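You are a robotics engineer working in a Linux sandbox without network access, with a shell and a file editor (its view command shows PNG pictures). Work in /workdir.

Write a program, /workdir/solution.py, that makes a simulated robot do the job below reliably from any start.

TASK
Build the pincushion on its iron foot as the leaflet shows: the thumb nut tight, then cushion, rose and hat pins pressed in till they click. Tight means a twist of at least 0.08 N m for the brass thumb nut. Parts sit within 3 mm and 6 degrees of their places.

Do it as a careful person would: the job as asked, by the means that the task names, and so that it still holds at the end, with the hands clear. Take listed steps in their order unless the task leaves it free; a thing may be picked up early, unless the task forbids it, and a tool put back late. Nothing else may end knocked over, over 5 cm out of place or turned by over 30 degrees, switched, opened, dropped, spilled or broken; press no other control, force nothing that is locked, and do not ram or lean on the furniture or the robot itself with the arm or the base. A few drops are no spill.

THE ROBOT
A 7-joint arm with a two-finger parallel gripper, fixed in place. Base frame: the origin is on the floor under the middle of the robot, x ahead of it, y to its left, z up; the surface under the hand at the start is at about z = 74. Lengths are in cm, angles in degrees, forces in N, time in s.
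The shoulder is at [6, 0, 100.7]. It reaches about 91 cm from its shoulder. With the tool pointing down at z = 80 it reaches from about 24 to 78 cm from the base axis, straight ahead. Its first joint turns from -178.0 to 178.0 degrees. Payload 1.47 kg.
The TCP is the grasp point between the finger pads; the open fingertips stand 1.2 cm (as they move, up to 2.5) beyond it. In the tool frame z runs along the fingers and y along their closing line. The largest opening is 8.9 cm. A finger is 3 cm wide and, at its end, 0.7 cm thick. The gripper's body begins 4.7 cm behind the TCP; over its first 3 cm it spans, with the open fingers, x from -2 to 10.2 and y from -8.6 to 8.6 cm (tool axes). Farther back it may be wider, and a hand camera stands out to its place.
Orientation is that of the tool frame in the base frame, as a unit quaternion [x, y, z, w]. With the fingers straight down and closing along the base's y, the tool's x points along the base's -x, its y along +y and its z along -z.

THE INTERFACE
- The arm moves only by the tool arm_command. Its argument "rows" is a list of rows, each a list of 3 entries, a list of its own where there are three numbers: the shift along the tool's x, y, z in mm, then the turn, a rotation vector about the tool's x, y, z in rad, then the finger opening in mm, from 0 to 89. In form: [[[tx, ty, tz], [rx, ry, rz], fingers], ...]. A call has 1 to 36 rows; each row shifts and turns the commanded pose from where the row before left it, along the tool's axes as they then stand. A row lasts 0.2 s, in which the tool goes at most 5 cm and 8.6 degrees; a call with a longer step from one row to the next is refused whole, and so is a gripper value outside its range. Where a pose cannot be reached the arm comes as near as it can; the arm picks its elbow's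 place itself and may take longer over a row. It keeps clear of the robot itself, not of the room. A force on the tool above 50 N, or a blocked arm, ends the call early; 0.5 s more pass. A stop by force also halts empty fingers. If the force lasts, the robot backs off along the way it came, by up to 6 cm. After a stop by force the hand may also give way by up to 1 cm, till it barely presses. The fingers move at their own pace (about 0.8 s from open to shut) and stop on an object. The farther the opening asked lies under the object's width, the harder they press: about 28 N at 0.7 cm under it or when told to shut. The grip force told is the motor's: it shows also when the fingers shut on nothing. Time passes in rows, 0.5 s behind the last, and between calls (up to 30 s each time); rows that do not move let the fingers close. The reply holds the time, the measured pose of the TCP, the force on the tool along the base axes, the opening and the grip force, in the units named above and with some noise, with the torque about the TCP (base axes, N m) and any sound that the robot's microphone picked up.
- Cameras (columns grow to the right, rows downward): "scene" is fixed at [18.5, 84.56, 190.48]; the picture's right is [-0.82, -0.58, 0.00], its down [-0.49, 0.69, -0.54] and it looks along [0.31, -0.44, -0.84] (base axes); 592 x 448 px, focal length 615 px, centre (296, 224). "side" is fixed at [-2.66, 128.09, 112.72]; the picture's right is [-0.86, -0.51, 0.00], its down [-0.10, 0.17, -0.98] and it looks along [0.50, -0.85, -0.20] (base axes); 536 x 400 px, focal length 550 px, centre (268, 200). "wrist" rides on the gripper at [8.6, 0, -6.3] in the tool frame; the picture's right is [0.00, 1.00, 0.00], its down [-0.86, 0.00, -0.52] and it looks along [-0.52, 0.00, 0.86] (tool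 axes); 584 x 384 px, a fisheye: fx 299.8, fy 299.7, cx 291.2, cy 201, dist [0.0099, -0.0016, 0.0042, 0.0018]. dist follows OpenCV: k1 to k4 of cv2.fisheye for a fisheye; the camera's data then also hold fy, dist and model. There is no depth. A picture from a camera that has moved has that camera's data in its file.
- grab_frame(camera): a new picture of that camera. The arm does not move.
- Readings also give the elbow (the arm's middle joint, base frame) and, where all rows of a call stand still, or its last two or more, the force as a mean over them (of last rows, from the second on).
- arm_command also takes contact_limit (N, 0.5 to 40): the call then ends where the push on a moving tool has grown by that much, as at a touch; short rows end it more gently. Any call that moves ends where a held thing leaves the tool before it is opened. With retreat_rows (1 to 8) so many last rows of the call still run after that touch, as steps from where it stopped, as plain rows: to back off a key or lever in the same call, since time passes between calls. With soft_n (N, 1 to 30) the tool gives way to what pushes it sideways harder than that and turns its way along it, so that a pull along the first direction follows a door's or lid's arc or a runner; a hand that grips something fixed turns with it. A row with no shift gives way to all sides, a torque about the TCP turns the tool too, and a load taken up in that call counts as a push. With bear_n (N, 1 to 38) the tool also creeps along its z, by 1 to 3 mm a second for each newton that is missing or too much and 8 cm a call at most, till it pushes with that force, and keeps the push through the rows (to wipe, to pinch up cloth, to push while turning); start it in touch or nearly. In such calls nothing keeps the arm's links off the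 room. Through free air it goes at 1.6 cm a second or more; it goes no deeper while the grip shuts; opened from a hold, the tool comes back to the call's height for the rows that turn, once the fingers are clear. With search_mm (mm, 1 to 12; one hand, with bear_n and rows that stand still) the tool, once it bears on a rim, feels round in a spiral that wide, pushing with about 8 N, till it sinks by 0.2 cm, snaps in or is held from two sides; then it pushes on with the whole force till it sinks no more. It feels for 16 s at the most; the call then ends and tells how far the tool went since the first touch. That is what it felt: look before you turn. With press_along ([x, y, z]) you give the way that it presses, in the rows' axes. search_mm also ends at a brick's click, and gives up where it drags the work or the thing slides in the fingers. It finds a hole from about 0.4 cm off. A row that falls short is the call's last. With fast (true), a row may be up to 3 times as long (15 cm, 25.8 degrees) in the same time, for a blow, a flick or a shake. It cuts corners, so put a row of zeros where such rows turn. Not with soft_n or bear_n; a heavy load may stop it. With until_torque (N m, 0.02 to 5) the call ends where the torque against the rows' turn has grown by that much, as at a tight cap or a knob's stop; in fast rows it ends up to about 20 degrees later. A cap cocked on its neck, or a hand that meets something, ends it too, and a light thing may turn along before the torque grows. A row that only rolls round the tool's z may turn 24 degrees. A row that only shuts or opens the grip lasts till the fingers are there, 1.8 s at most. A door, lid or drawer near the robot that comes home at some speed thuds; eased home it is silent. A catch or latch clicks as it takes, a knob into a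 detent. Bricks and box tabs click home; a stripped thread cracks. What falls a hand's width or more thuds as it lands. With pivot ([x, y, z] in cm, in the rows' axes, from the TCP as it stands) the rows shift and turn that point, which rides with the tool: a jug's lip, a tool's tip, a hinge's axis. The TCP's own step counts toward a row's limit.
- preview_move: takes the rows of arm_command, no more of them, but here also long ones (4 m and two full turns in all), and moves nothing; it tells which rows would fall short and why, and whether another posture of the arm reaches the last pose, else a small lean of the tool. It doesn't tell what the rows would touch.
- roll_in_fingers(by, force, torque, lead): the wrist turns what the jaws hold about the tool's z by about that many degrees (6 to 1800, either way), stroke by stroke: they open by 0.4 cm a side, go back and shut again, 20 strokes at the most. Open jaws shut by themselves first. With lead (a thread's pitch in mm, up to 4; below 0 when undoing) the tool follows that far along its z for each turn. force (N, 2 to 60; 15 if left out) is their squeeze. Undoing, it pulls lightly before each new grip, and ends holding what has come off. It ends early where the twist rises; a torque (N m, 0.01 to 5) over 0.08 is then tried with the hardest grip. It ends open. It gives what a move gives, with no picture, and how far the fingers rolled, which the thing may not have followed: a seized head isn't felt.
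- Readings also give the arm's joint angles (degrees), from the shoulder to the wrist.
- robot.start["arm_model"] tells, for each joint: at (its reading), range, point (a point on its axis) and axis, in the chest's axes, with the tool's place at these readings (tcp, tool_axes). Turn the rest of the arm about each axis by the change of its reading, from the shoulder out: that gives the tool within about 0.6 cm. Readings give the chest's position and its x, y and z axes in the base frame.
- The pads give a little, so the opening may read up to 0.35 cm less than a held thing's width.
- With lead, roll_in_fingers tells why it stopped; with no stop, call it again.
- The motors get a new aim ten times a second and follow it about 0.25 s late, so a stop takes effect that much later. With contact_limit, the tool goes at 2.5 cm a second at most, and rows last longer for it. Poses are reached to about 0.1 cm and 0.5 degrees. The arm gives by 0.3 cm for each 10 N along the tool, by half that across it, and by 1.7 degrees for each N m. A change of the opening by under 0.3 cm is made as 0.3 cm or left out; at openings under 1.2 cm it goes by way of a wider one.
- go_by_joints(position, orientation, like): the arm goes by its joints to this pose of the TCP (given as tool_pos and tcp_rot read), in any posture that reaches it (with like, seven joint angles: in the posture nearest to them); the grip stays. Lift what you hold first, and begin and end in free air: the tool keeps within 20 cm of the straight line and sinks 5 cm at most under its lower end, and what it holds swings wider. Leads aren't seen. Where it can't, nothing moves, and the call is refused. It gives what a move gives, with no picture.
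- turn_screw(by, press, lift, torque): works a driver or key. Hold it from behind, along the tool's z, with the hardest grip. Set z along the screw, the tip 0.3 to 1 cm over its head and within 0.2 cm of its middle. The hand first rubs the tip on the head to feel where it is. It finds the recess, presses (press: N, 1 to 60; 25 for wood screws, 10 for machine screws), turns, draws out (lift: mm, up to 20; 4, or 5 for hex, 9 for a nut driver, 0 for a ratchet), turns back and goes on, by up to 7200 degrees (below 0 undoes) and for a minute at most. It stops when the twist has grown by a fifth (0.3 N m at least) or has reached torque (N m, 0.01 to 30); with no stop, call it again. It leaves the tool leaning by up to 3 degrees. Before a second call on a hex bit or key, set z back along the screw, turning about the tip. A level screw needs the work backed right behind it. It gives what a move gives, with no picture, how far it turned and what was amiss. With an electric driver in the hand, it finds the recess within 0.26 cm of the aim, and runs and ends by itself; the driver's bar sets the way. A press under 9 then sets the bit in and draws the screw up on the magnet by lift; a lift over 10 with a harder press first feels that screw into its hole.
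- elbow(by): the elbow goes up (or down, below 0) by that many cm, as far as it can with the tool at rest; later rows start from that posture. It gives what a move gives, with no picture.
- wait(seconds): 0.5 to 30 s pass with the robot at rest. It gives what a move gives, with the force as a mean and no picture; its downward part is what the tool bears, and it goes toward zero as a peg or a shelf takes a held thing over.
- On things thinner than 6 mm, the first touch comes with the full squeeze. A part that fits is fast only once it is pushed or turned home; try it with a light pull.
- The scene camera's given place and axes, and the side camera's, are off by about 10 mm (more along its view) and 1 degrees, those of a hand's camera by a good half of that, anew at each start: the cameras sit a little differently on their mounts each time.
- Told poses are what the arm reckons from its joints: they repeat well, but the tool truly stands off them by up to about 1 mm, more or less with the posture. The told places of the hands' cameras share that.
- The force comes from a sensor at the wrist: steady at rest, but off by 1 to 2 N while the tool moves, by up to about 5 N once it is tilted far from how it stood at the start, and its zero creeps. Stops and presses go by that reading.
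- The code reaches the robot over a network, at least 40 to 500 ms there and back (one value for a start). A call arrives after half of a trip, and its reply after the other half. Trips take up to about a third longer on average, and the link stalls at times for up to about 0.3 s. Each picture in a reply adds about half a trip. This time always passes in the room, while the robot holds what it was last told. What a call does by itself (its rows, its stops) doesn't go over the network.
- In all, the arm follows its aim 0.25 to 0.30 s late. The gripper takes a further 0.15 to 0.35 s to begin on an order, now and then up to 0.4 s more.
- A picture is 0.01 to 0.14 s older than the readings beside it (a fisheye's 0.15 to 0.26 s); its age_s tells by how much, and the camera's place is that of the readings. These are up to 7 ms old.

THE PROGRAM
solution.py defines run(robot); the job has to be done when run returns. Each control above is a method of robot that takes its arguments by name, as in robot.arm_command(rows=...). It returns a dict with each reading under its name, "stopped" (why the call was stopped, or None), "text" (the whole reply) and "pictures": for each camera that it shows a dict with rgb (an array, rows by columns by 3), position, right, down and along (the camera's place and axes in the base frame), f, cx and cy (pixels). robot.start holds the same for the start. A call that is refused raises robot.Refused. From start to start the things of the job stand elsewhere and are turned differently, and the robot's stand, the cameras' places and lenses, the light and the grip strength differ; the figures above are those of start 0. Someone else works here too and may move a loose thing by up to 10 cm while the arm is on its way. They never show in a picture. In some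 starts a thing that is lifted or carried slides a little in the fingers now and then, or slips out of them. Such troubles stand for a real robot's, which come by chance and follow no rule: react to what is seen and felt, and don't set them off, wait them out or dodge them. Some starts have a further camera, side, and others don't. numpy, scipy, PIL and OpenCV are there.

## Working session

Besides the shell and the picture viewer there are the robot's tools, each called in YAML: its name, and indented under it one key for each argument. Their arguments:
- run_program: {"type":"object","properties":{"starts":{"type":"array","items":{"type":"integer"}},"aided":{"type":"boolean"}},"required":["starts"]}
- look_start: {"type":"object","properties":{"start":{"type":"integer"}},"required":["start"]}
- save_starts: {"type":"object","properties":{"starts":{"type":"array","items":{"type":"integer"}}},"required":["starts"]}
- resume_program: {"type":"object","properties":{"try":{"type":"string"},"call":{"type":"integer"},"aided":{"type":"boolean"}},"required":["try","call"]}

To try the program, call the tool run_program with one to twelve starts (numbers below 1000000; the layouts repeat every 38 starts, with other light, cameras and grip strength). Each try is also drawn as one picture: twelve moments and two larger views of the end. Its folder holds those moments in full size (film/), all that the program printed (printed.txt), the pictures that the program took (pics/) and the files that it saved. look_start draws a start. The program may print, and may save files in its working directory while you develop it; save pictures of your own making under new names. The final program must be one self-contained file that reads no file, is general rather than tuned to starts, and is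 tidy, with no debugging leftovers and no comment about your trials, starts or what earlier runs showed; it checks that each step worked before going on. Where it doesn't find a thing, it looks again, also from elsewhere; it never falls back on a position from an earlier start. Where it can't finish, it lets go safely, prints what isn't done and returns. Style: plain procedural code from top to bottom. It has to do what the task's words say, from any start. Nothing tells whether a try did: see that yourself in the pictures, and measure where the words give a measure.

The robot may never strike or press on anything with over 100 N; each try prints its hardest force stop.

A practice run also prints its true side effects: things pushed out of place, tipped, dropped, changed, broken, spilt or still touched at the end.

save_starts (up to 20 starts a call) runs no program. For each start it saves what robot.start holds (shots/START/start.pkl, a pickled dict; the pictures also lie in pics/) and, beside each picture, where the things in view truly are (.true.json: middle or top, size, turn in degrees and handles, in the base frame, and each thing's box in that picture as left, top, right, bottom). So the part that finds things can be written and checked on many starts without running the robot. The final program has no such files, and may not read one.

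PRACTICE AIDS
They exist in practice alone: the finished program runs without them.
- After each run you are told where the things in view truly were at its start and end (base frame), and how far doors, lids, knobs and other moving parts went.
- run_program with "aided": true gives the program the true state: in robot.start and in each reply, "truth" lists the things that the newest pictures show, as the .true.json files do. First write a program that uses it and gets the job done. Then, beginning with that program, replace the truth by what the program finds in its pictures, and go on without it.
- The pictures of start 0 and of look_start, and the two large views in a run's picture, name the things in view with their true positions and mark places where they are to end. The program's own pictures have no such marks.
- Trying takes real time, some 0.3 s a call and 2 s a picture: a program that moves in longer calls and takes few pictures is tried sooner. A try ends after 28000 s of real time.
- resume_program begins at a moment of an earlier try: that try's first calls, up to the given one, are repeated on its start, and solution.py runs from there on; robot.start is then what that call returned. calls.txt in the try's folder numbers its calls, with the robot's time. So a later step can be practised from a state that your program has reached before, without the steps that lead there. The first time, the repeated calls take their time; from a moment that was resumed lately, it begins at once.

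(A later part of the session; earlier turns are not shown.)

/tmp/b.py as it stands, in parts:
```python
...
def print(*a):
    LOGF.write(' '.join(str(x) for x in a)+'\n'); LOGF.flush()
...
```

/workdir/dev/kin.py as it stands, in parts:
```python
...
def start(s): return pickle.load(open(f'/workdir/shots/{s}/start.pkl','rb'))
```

View /tmp/m112.png

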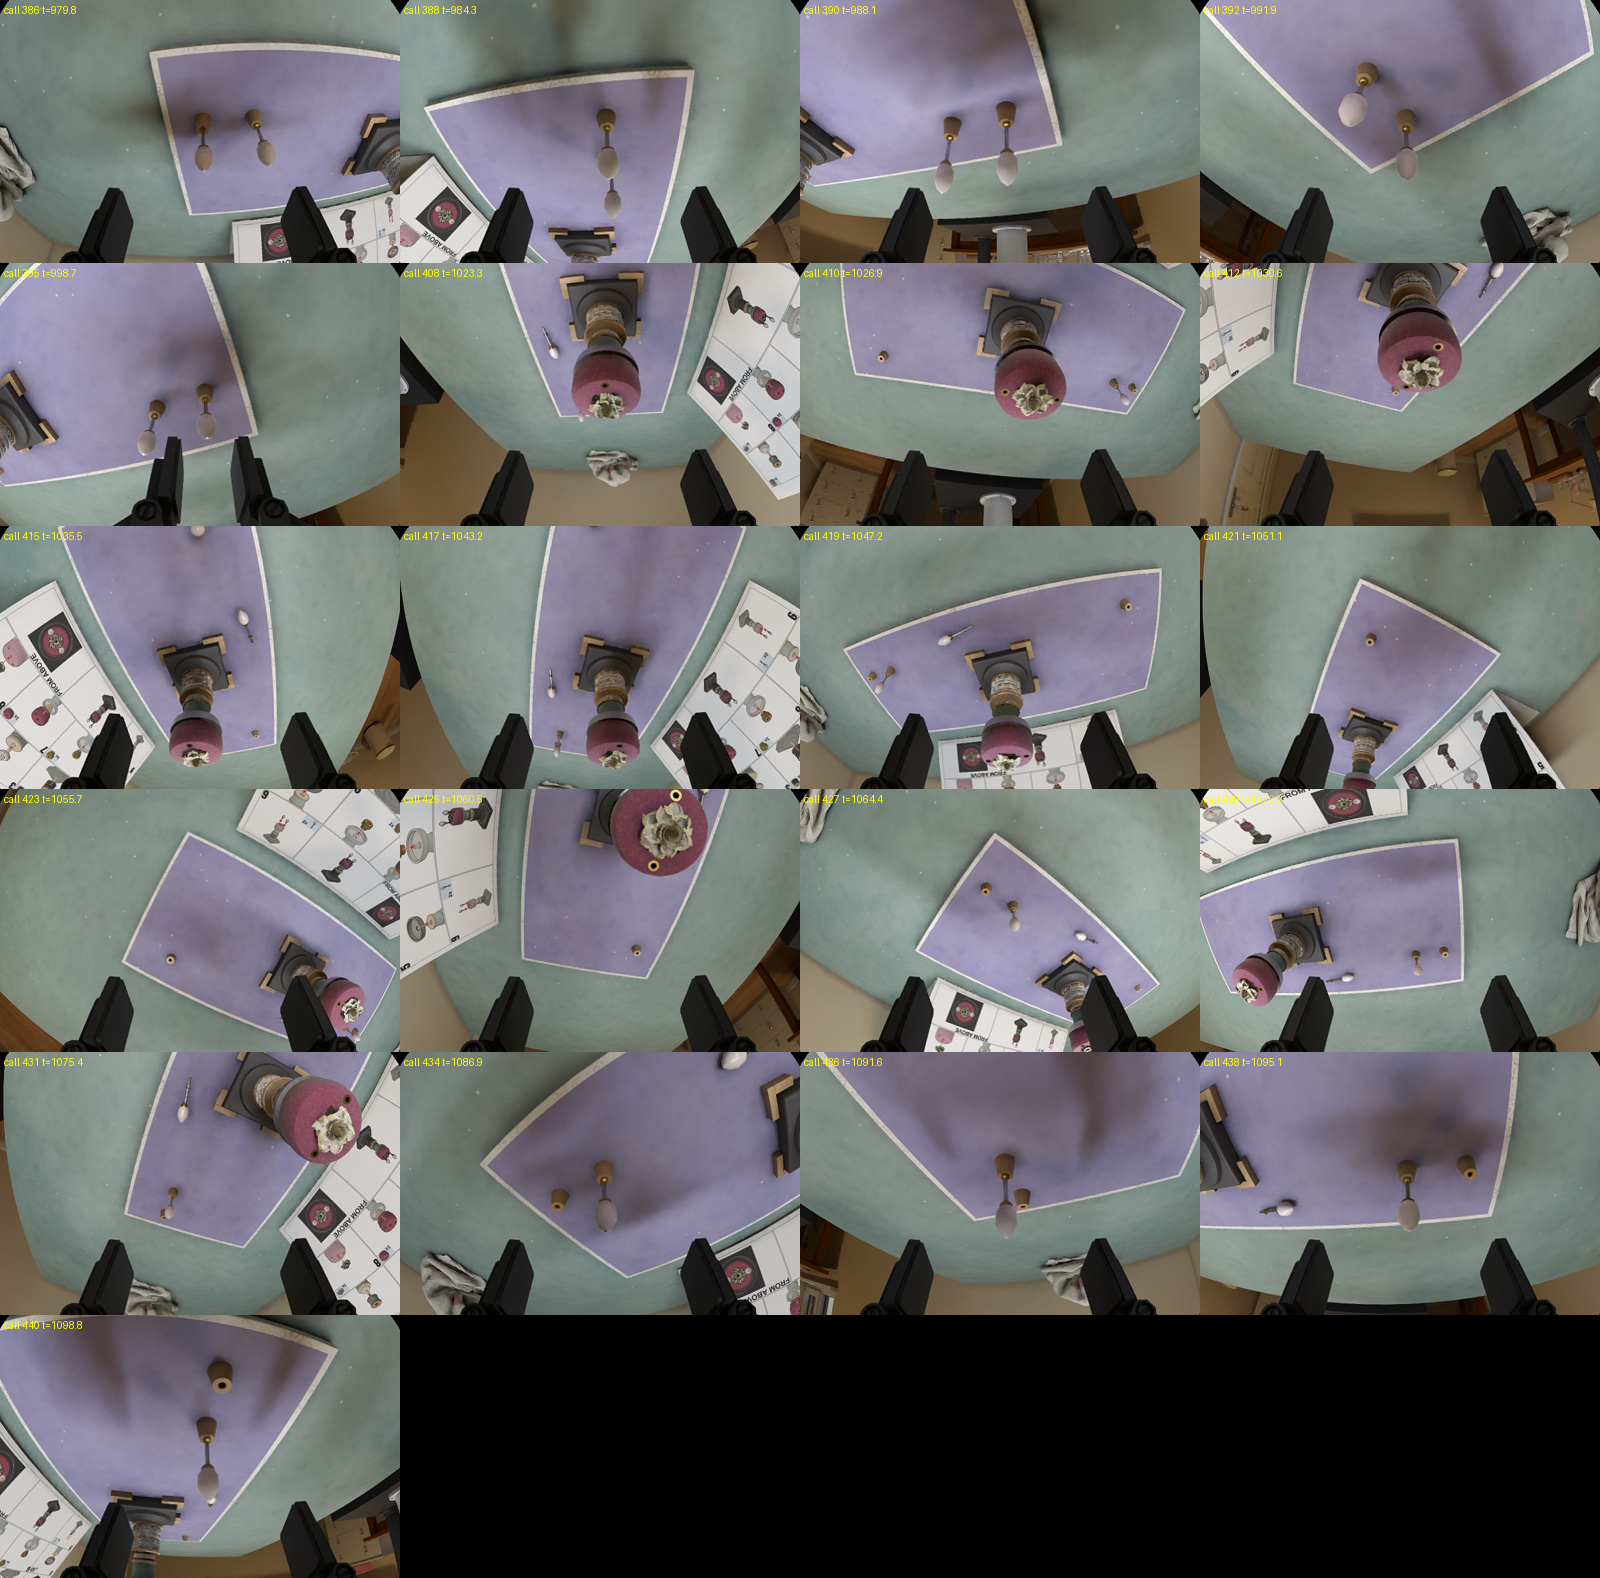

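View /tmp/m117.png

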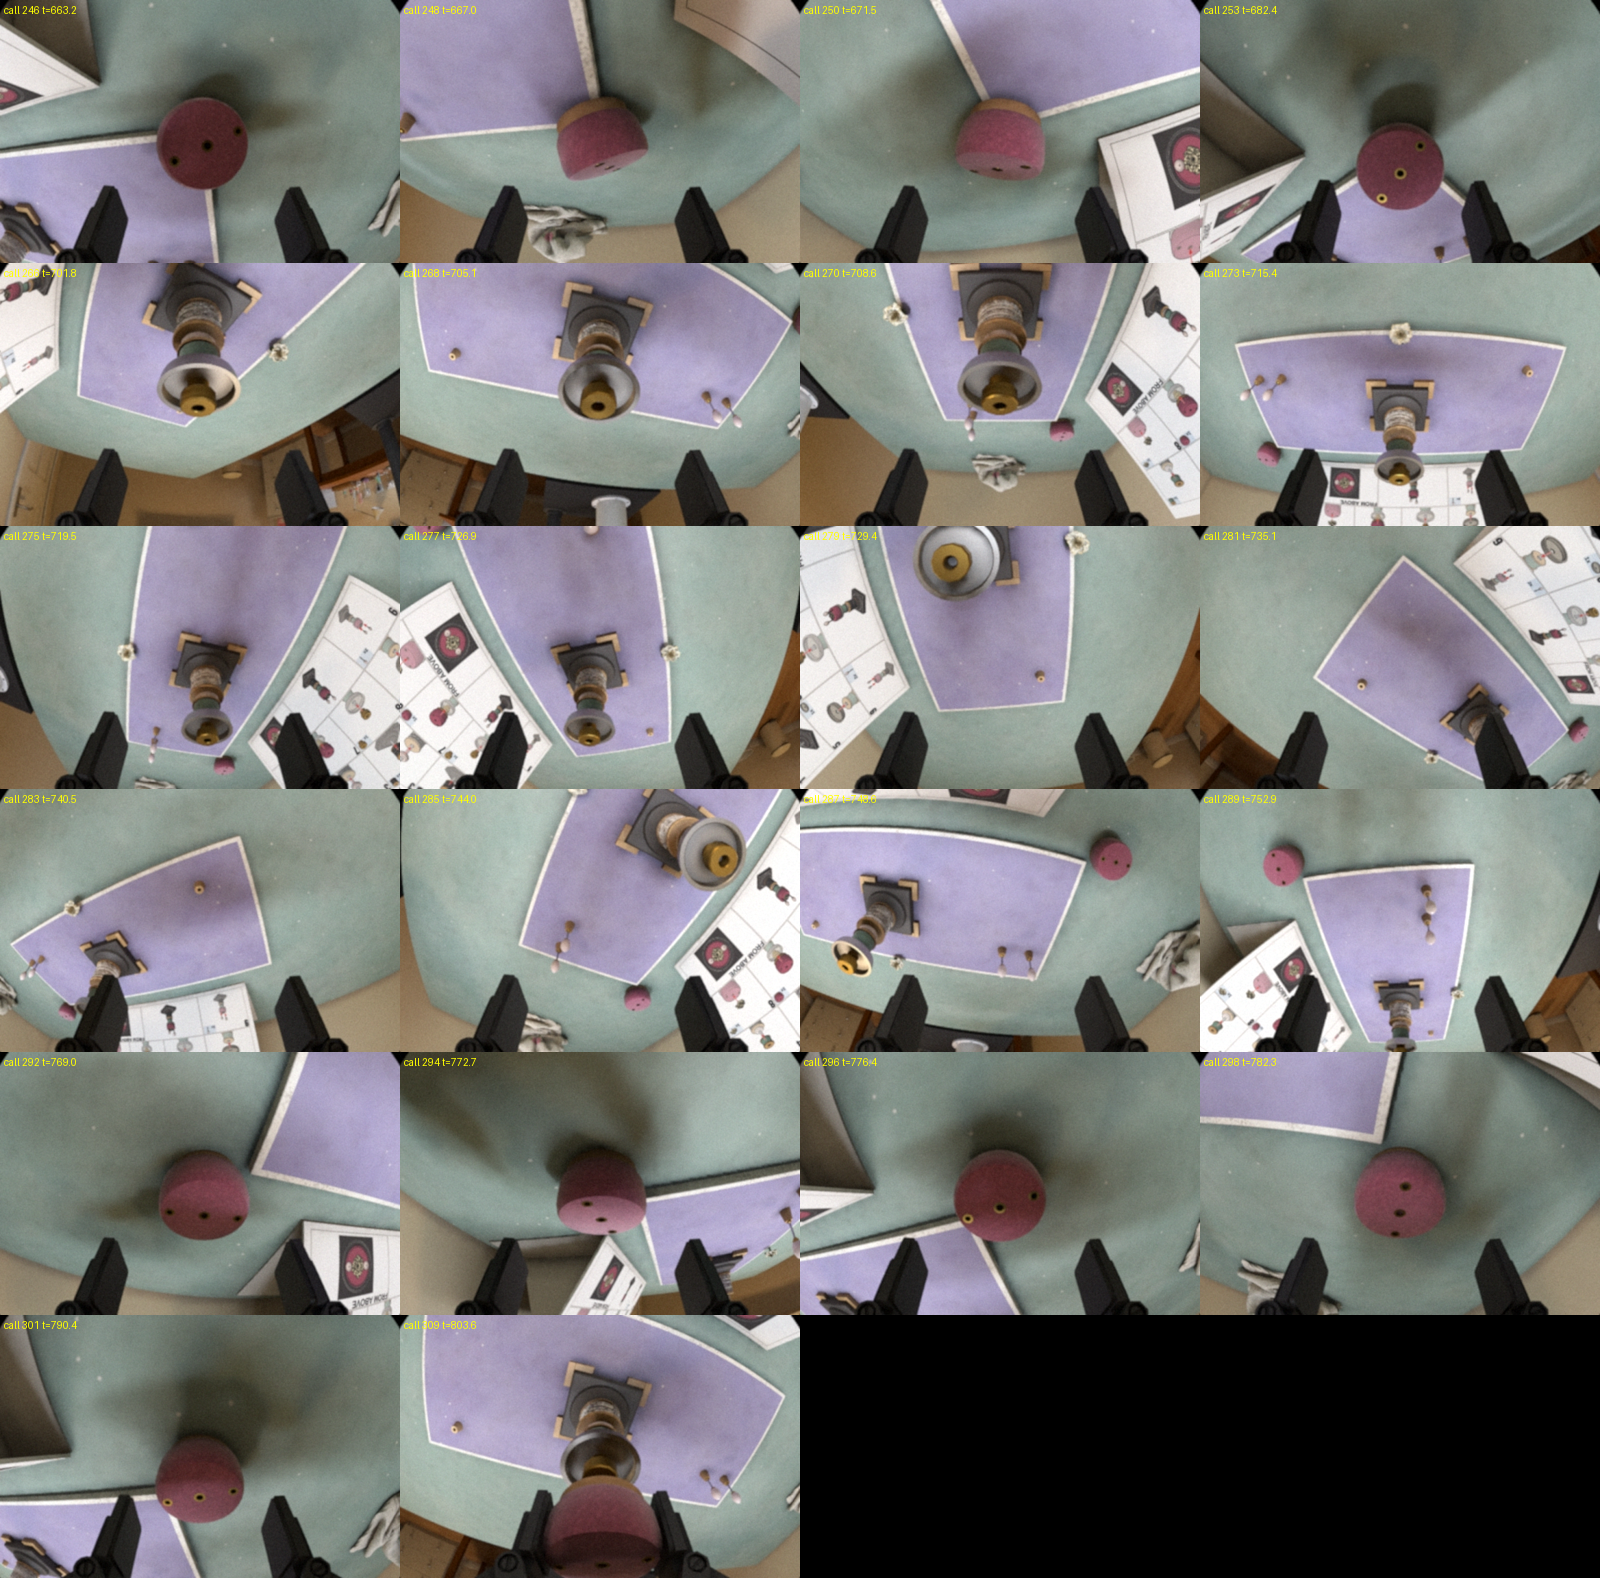

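View /tmp/m119a.png

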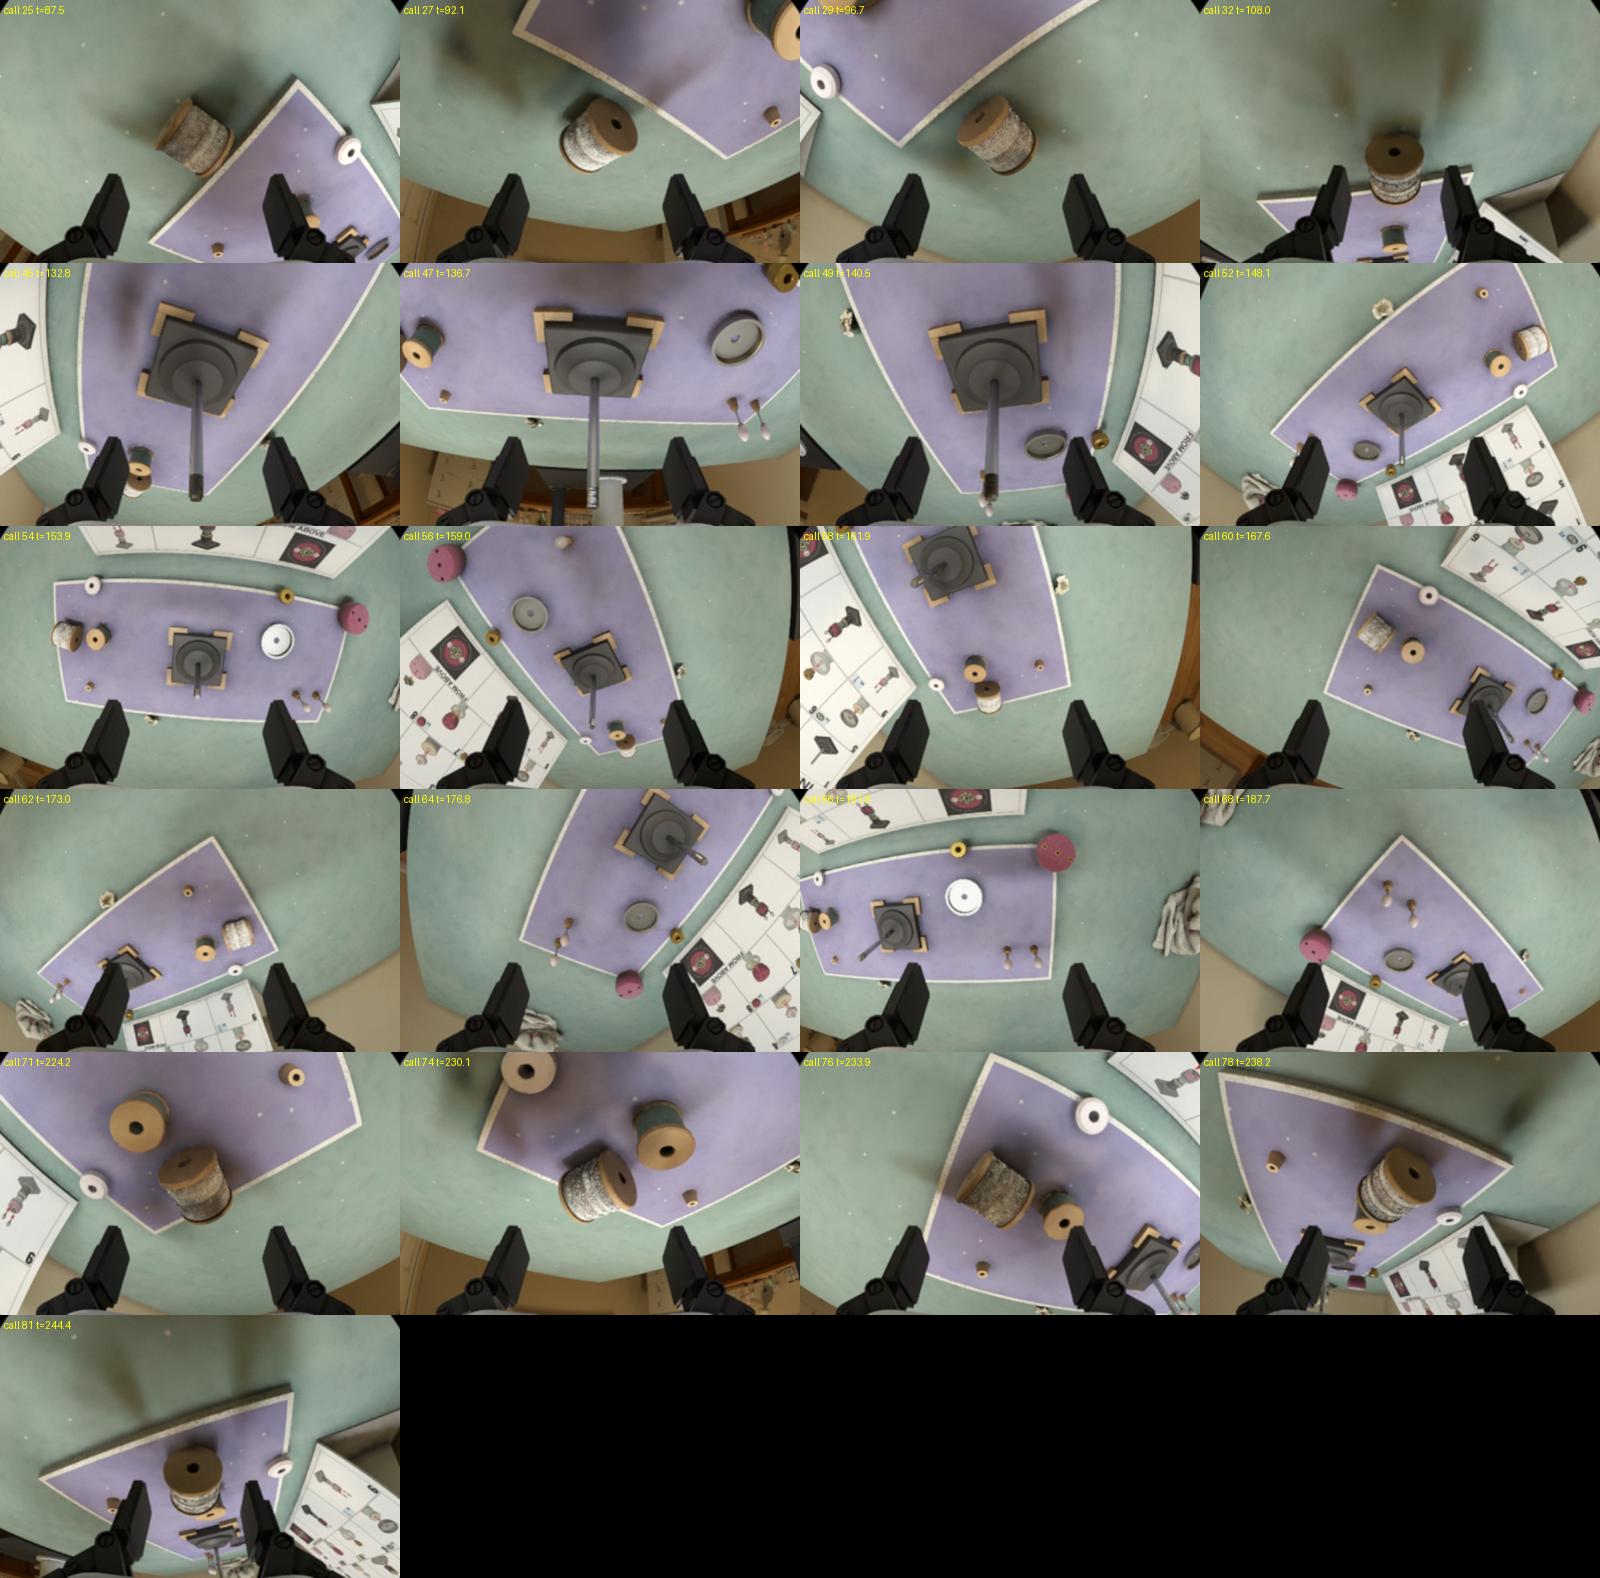

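View /tmp/m119c.png

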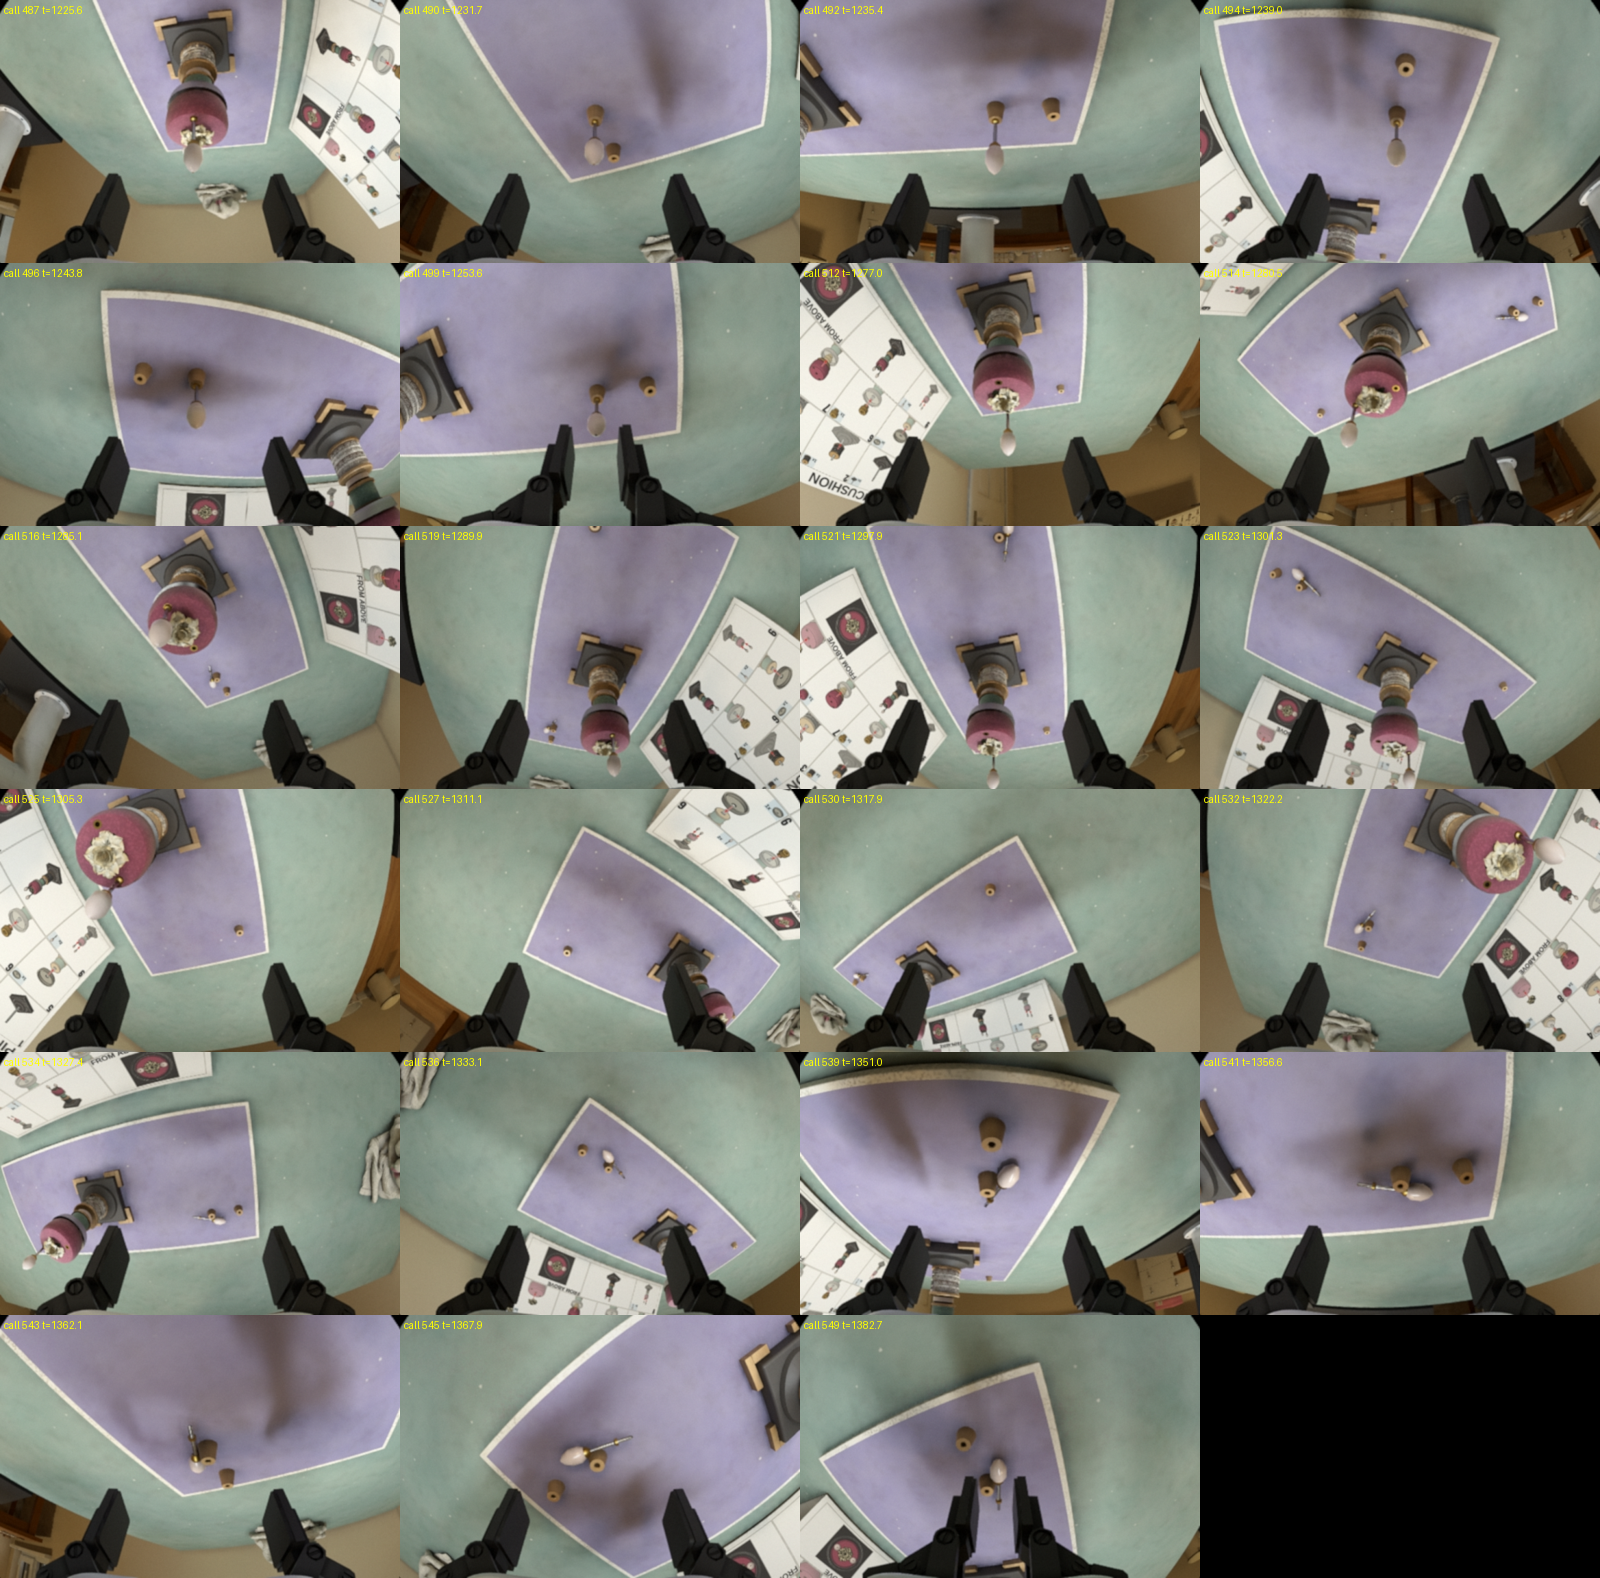

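```bash
cd /workdir && python3 - <<'EOF'
import re
for s in range(112,124):
    calls=[l.split() for l in open(f'runs/027_start{s}/calls.txt')]
    seq=''.join({'arm_command':'a','grab_frame':'G','go_by_joints':'J','roll_in_fingers':'R'}.get(c[3],'') for c in calls)
    runs=[(m.start(),m.group().count('G')) for m in re.finditer(r'(?:Ga{1,3})+G',seq)]
    print(s,'pictures',seq.count('G'),'rolls',seq.count('R'),'picture groups',[n for _,n in runs])
EOF
```

```text
112 pictures 128 rolls 3 picture groups [14, 8, 8, 8, 8, 3, 8, 3, 3, 8, 3, 8, 17, 8, 3]
113 pictures 111 rolls 3 picture groups [14, 8, 8, 8, 8, 3, 8, 3, 3, 8, 3, 8, 8, 3]
114 pictures 124 rolls 3 picture groups [14, 8, 8, 21, 8, 3, 8, 3, 3, 8, 3, 8, 8, 3]
115 pictures 111 rolls 3 picture groups [14, 8, 8, 8, 8, 3, 8, 3, 3, 8, 3, 8, 8, 3]
116 pictures 117 rolls 3 picture groups [14, 8, 8, 8, 8, 5, 3, 8, 3, 3, 8, 3, 8, 8, 3]
117 pictures 129 rolls 3 picture groups [14, 8, 8, 8, 8, 3, 8, 17, 2, 3, 3, 8, 3, 8, 8, 3]
118 pictures 111 rolls 3 picture groups [14, 8, 8, 8, 8, 3, 8, 3, 3, 8, 3, 8, 8, 3]
119 pictures 150 rolls 3 picture groups [14, 17, 8, 8, 8, 8, 3, 8, 3, 3, 8, 5, 3, 8, 8, 17, 3]
120 pictures 124 rolls 3 picture groups [14, 8, 8, 8, 8, 3, 21, 3, 3, 8, 3, 8, 8, 3]
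121 pictures 125 rolls 3 picture groups [14, 8, 21, 8, 8, 3, 8, 3, 3, 8, 3, 8, 8, 2, 3]
122 pictures 111 rolls 3 picture groups [14, 8, 8, 8, 8, 3, 8, 3, 3, 8, 3, 8, 8, 3]
123 pictures 111 rolls 3 picture groups [14, 8, 8, 8, 8, 3, 8, 3, 3, 8, 3, 8, 8, 3]
```

View /tmp/m119b.png

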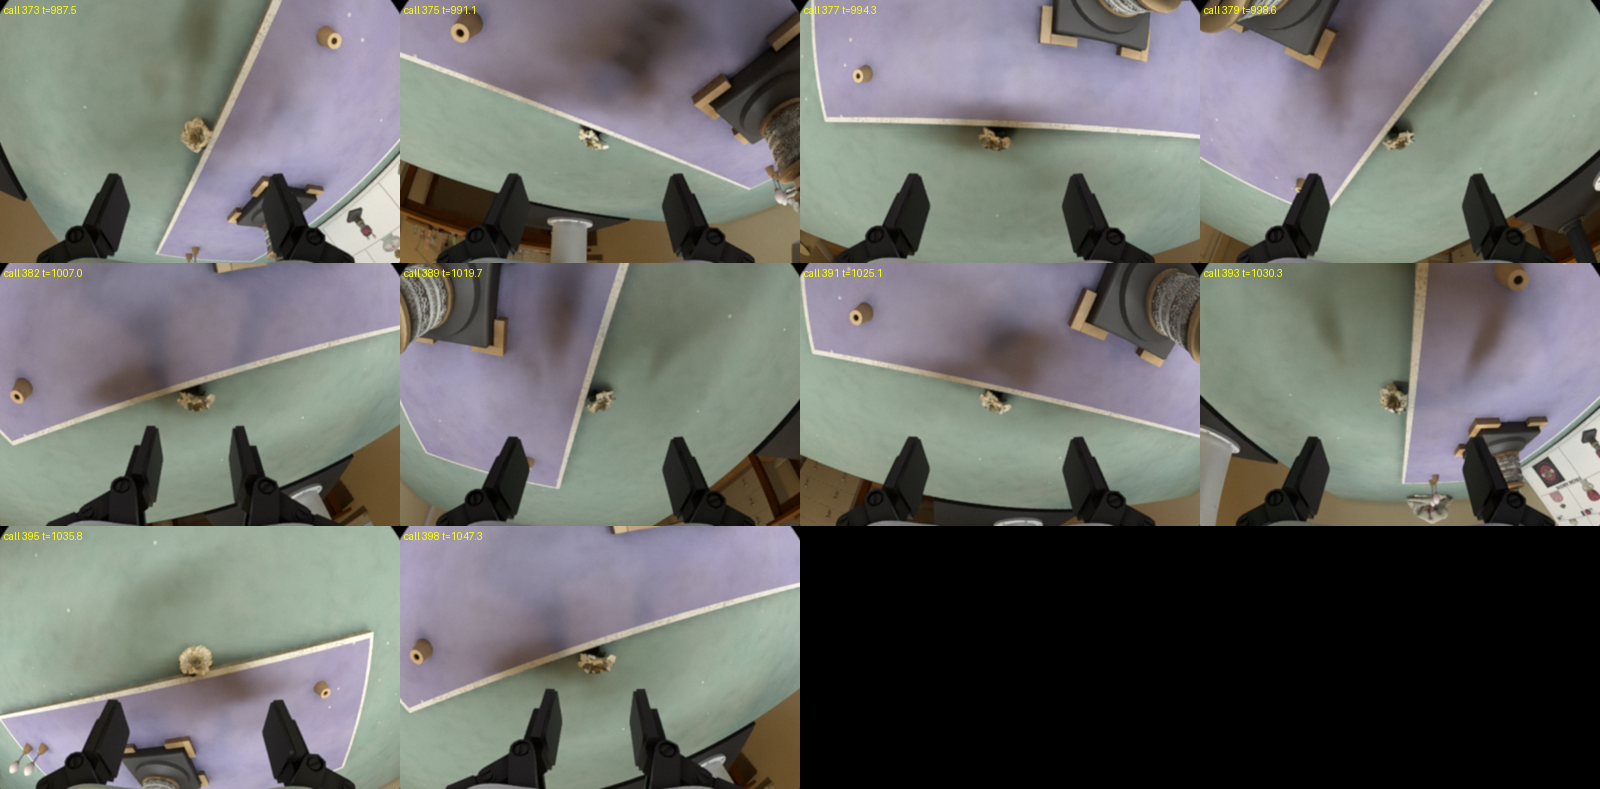

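```bash
cd /workdir && python3 - <<'EOF'
import re, glob, os
from PIL import Image, ImageDraw
rows=[]
for s,size,picks in ((114,21,(3,4,16,17,20)),(120,21,(3,4,16,17,20)),(121,21,(3,4,16,17,20)),(116,5,(-3,-1,0,2,4))):
    d=f'runs/027_start{s}'
    calls=[l.split() for l in open(d+'/calls.txt')]
    seq=''.join({'arm_command':'a','grab_frame':'G','go_by_joints':'J','roll_in_fingers':'R'}.get(c[3],'') for c in calls)
    m=[m for m in re.finditer(r'(?:Ga{1,3})+G',seq) if m.group().count('G')==size][0]
    first=seq[:m.start()].count('G')
    pics=[p for p in sorted(glob.glob(d+'/pics/*_wrist.png'), key=lambda p:int(os.path.basename(p).split('_')[0])) if not os.path.basename(p).startswith('000')]
    rows.append([(s,k,pics[first+k]) for k in picks])
w,h=350,230
im=Image.new('RGB',(5*w,len(rows)*h))
for j,r in enumerate(rows):
    for i,(s,k,p) in enumerate(r):
        t=Image.open(p).convert('RGB').resize((w,h)); ImageDraw.Draw(t).text((4,4),f'{s} look {k}',fill=(255,255,0)); im.paste(t,(i*w,j*h))
im.save('/tmp/m_other.png')
EOF
```

```text
(no output)
```

View /tmp/m_other.png

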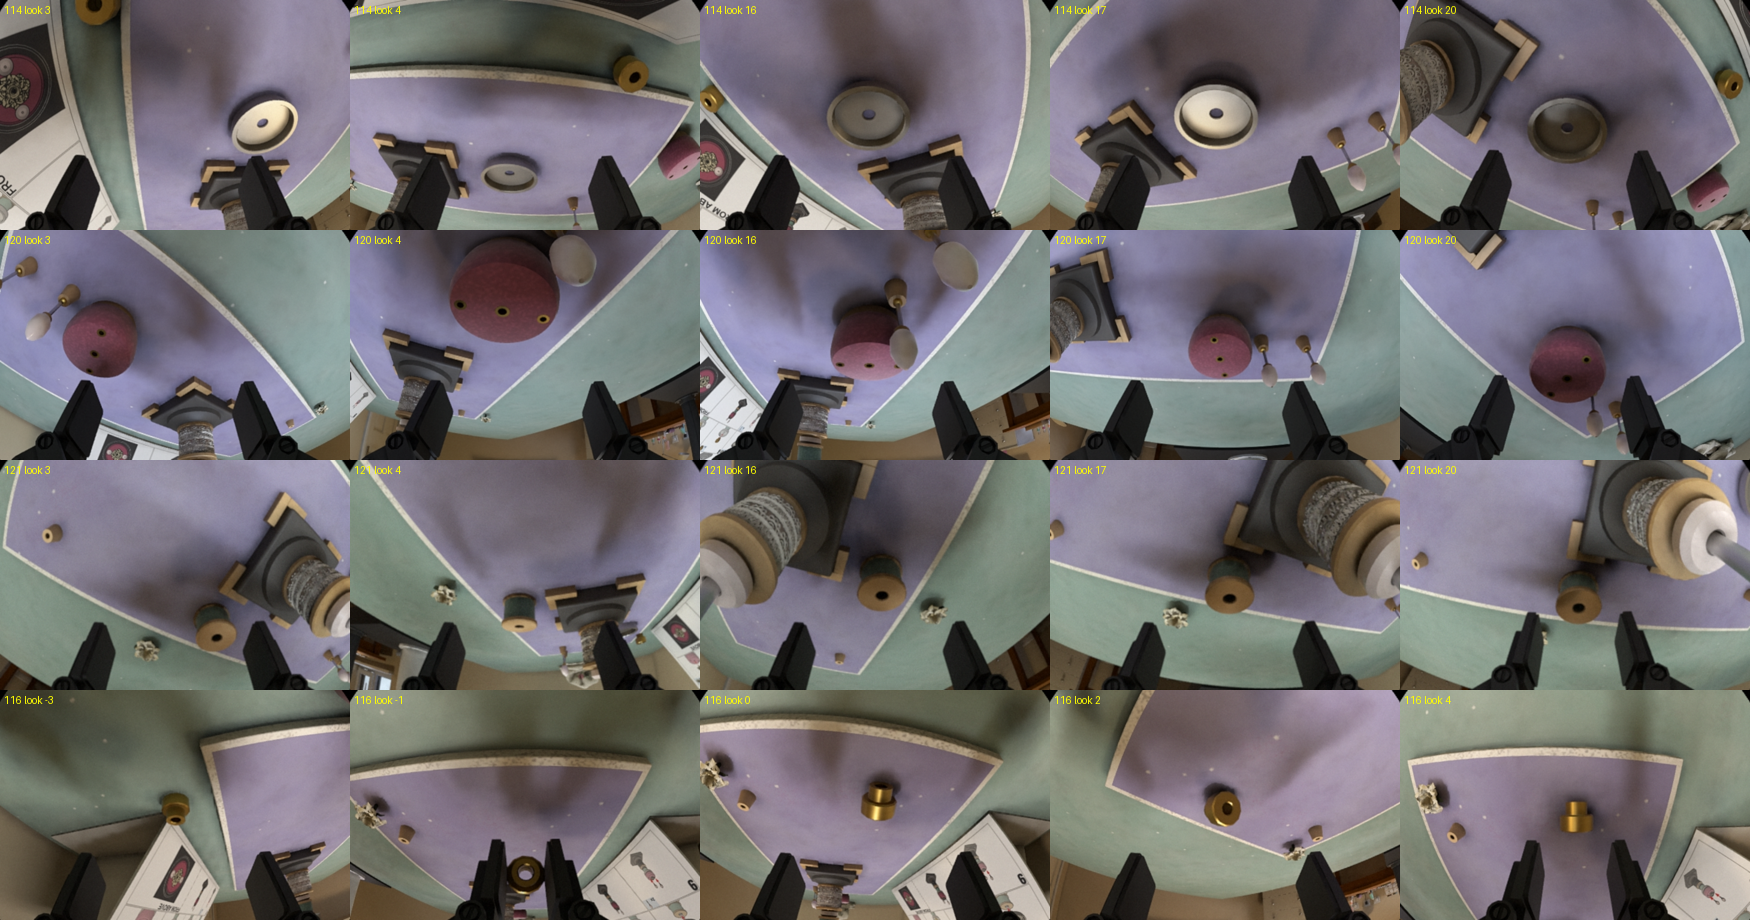

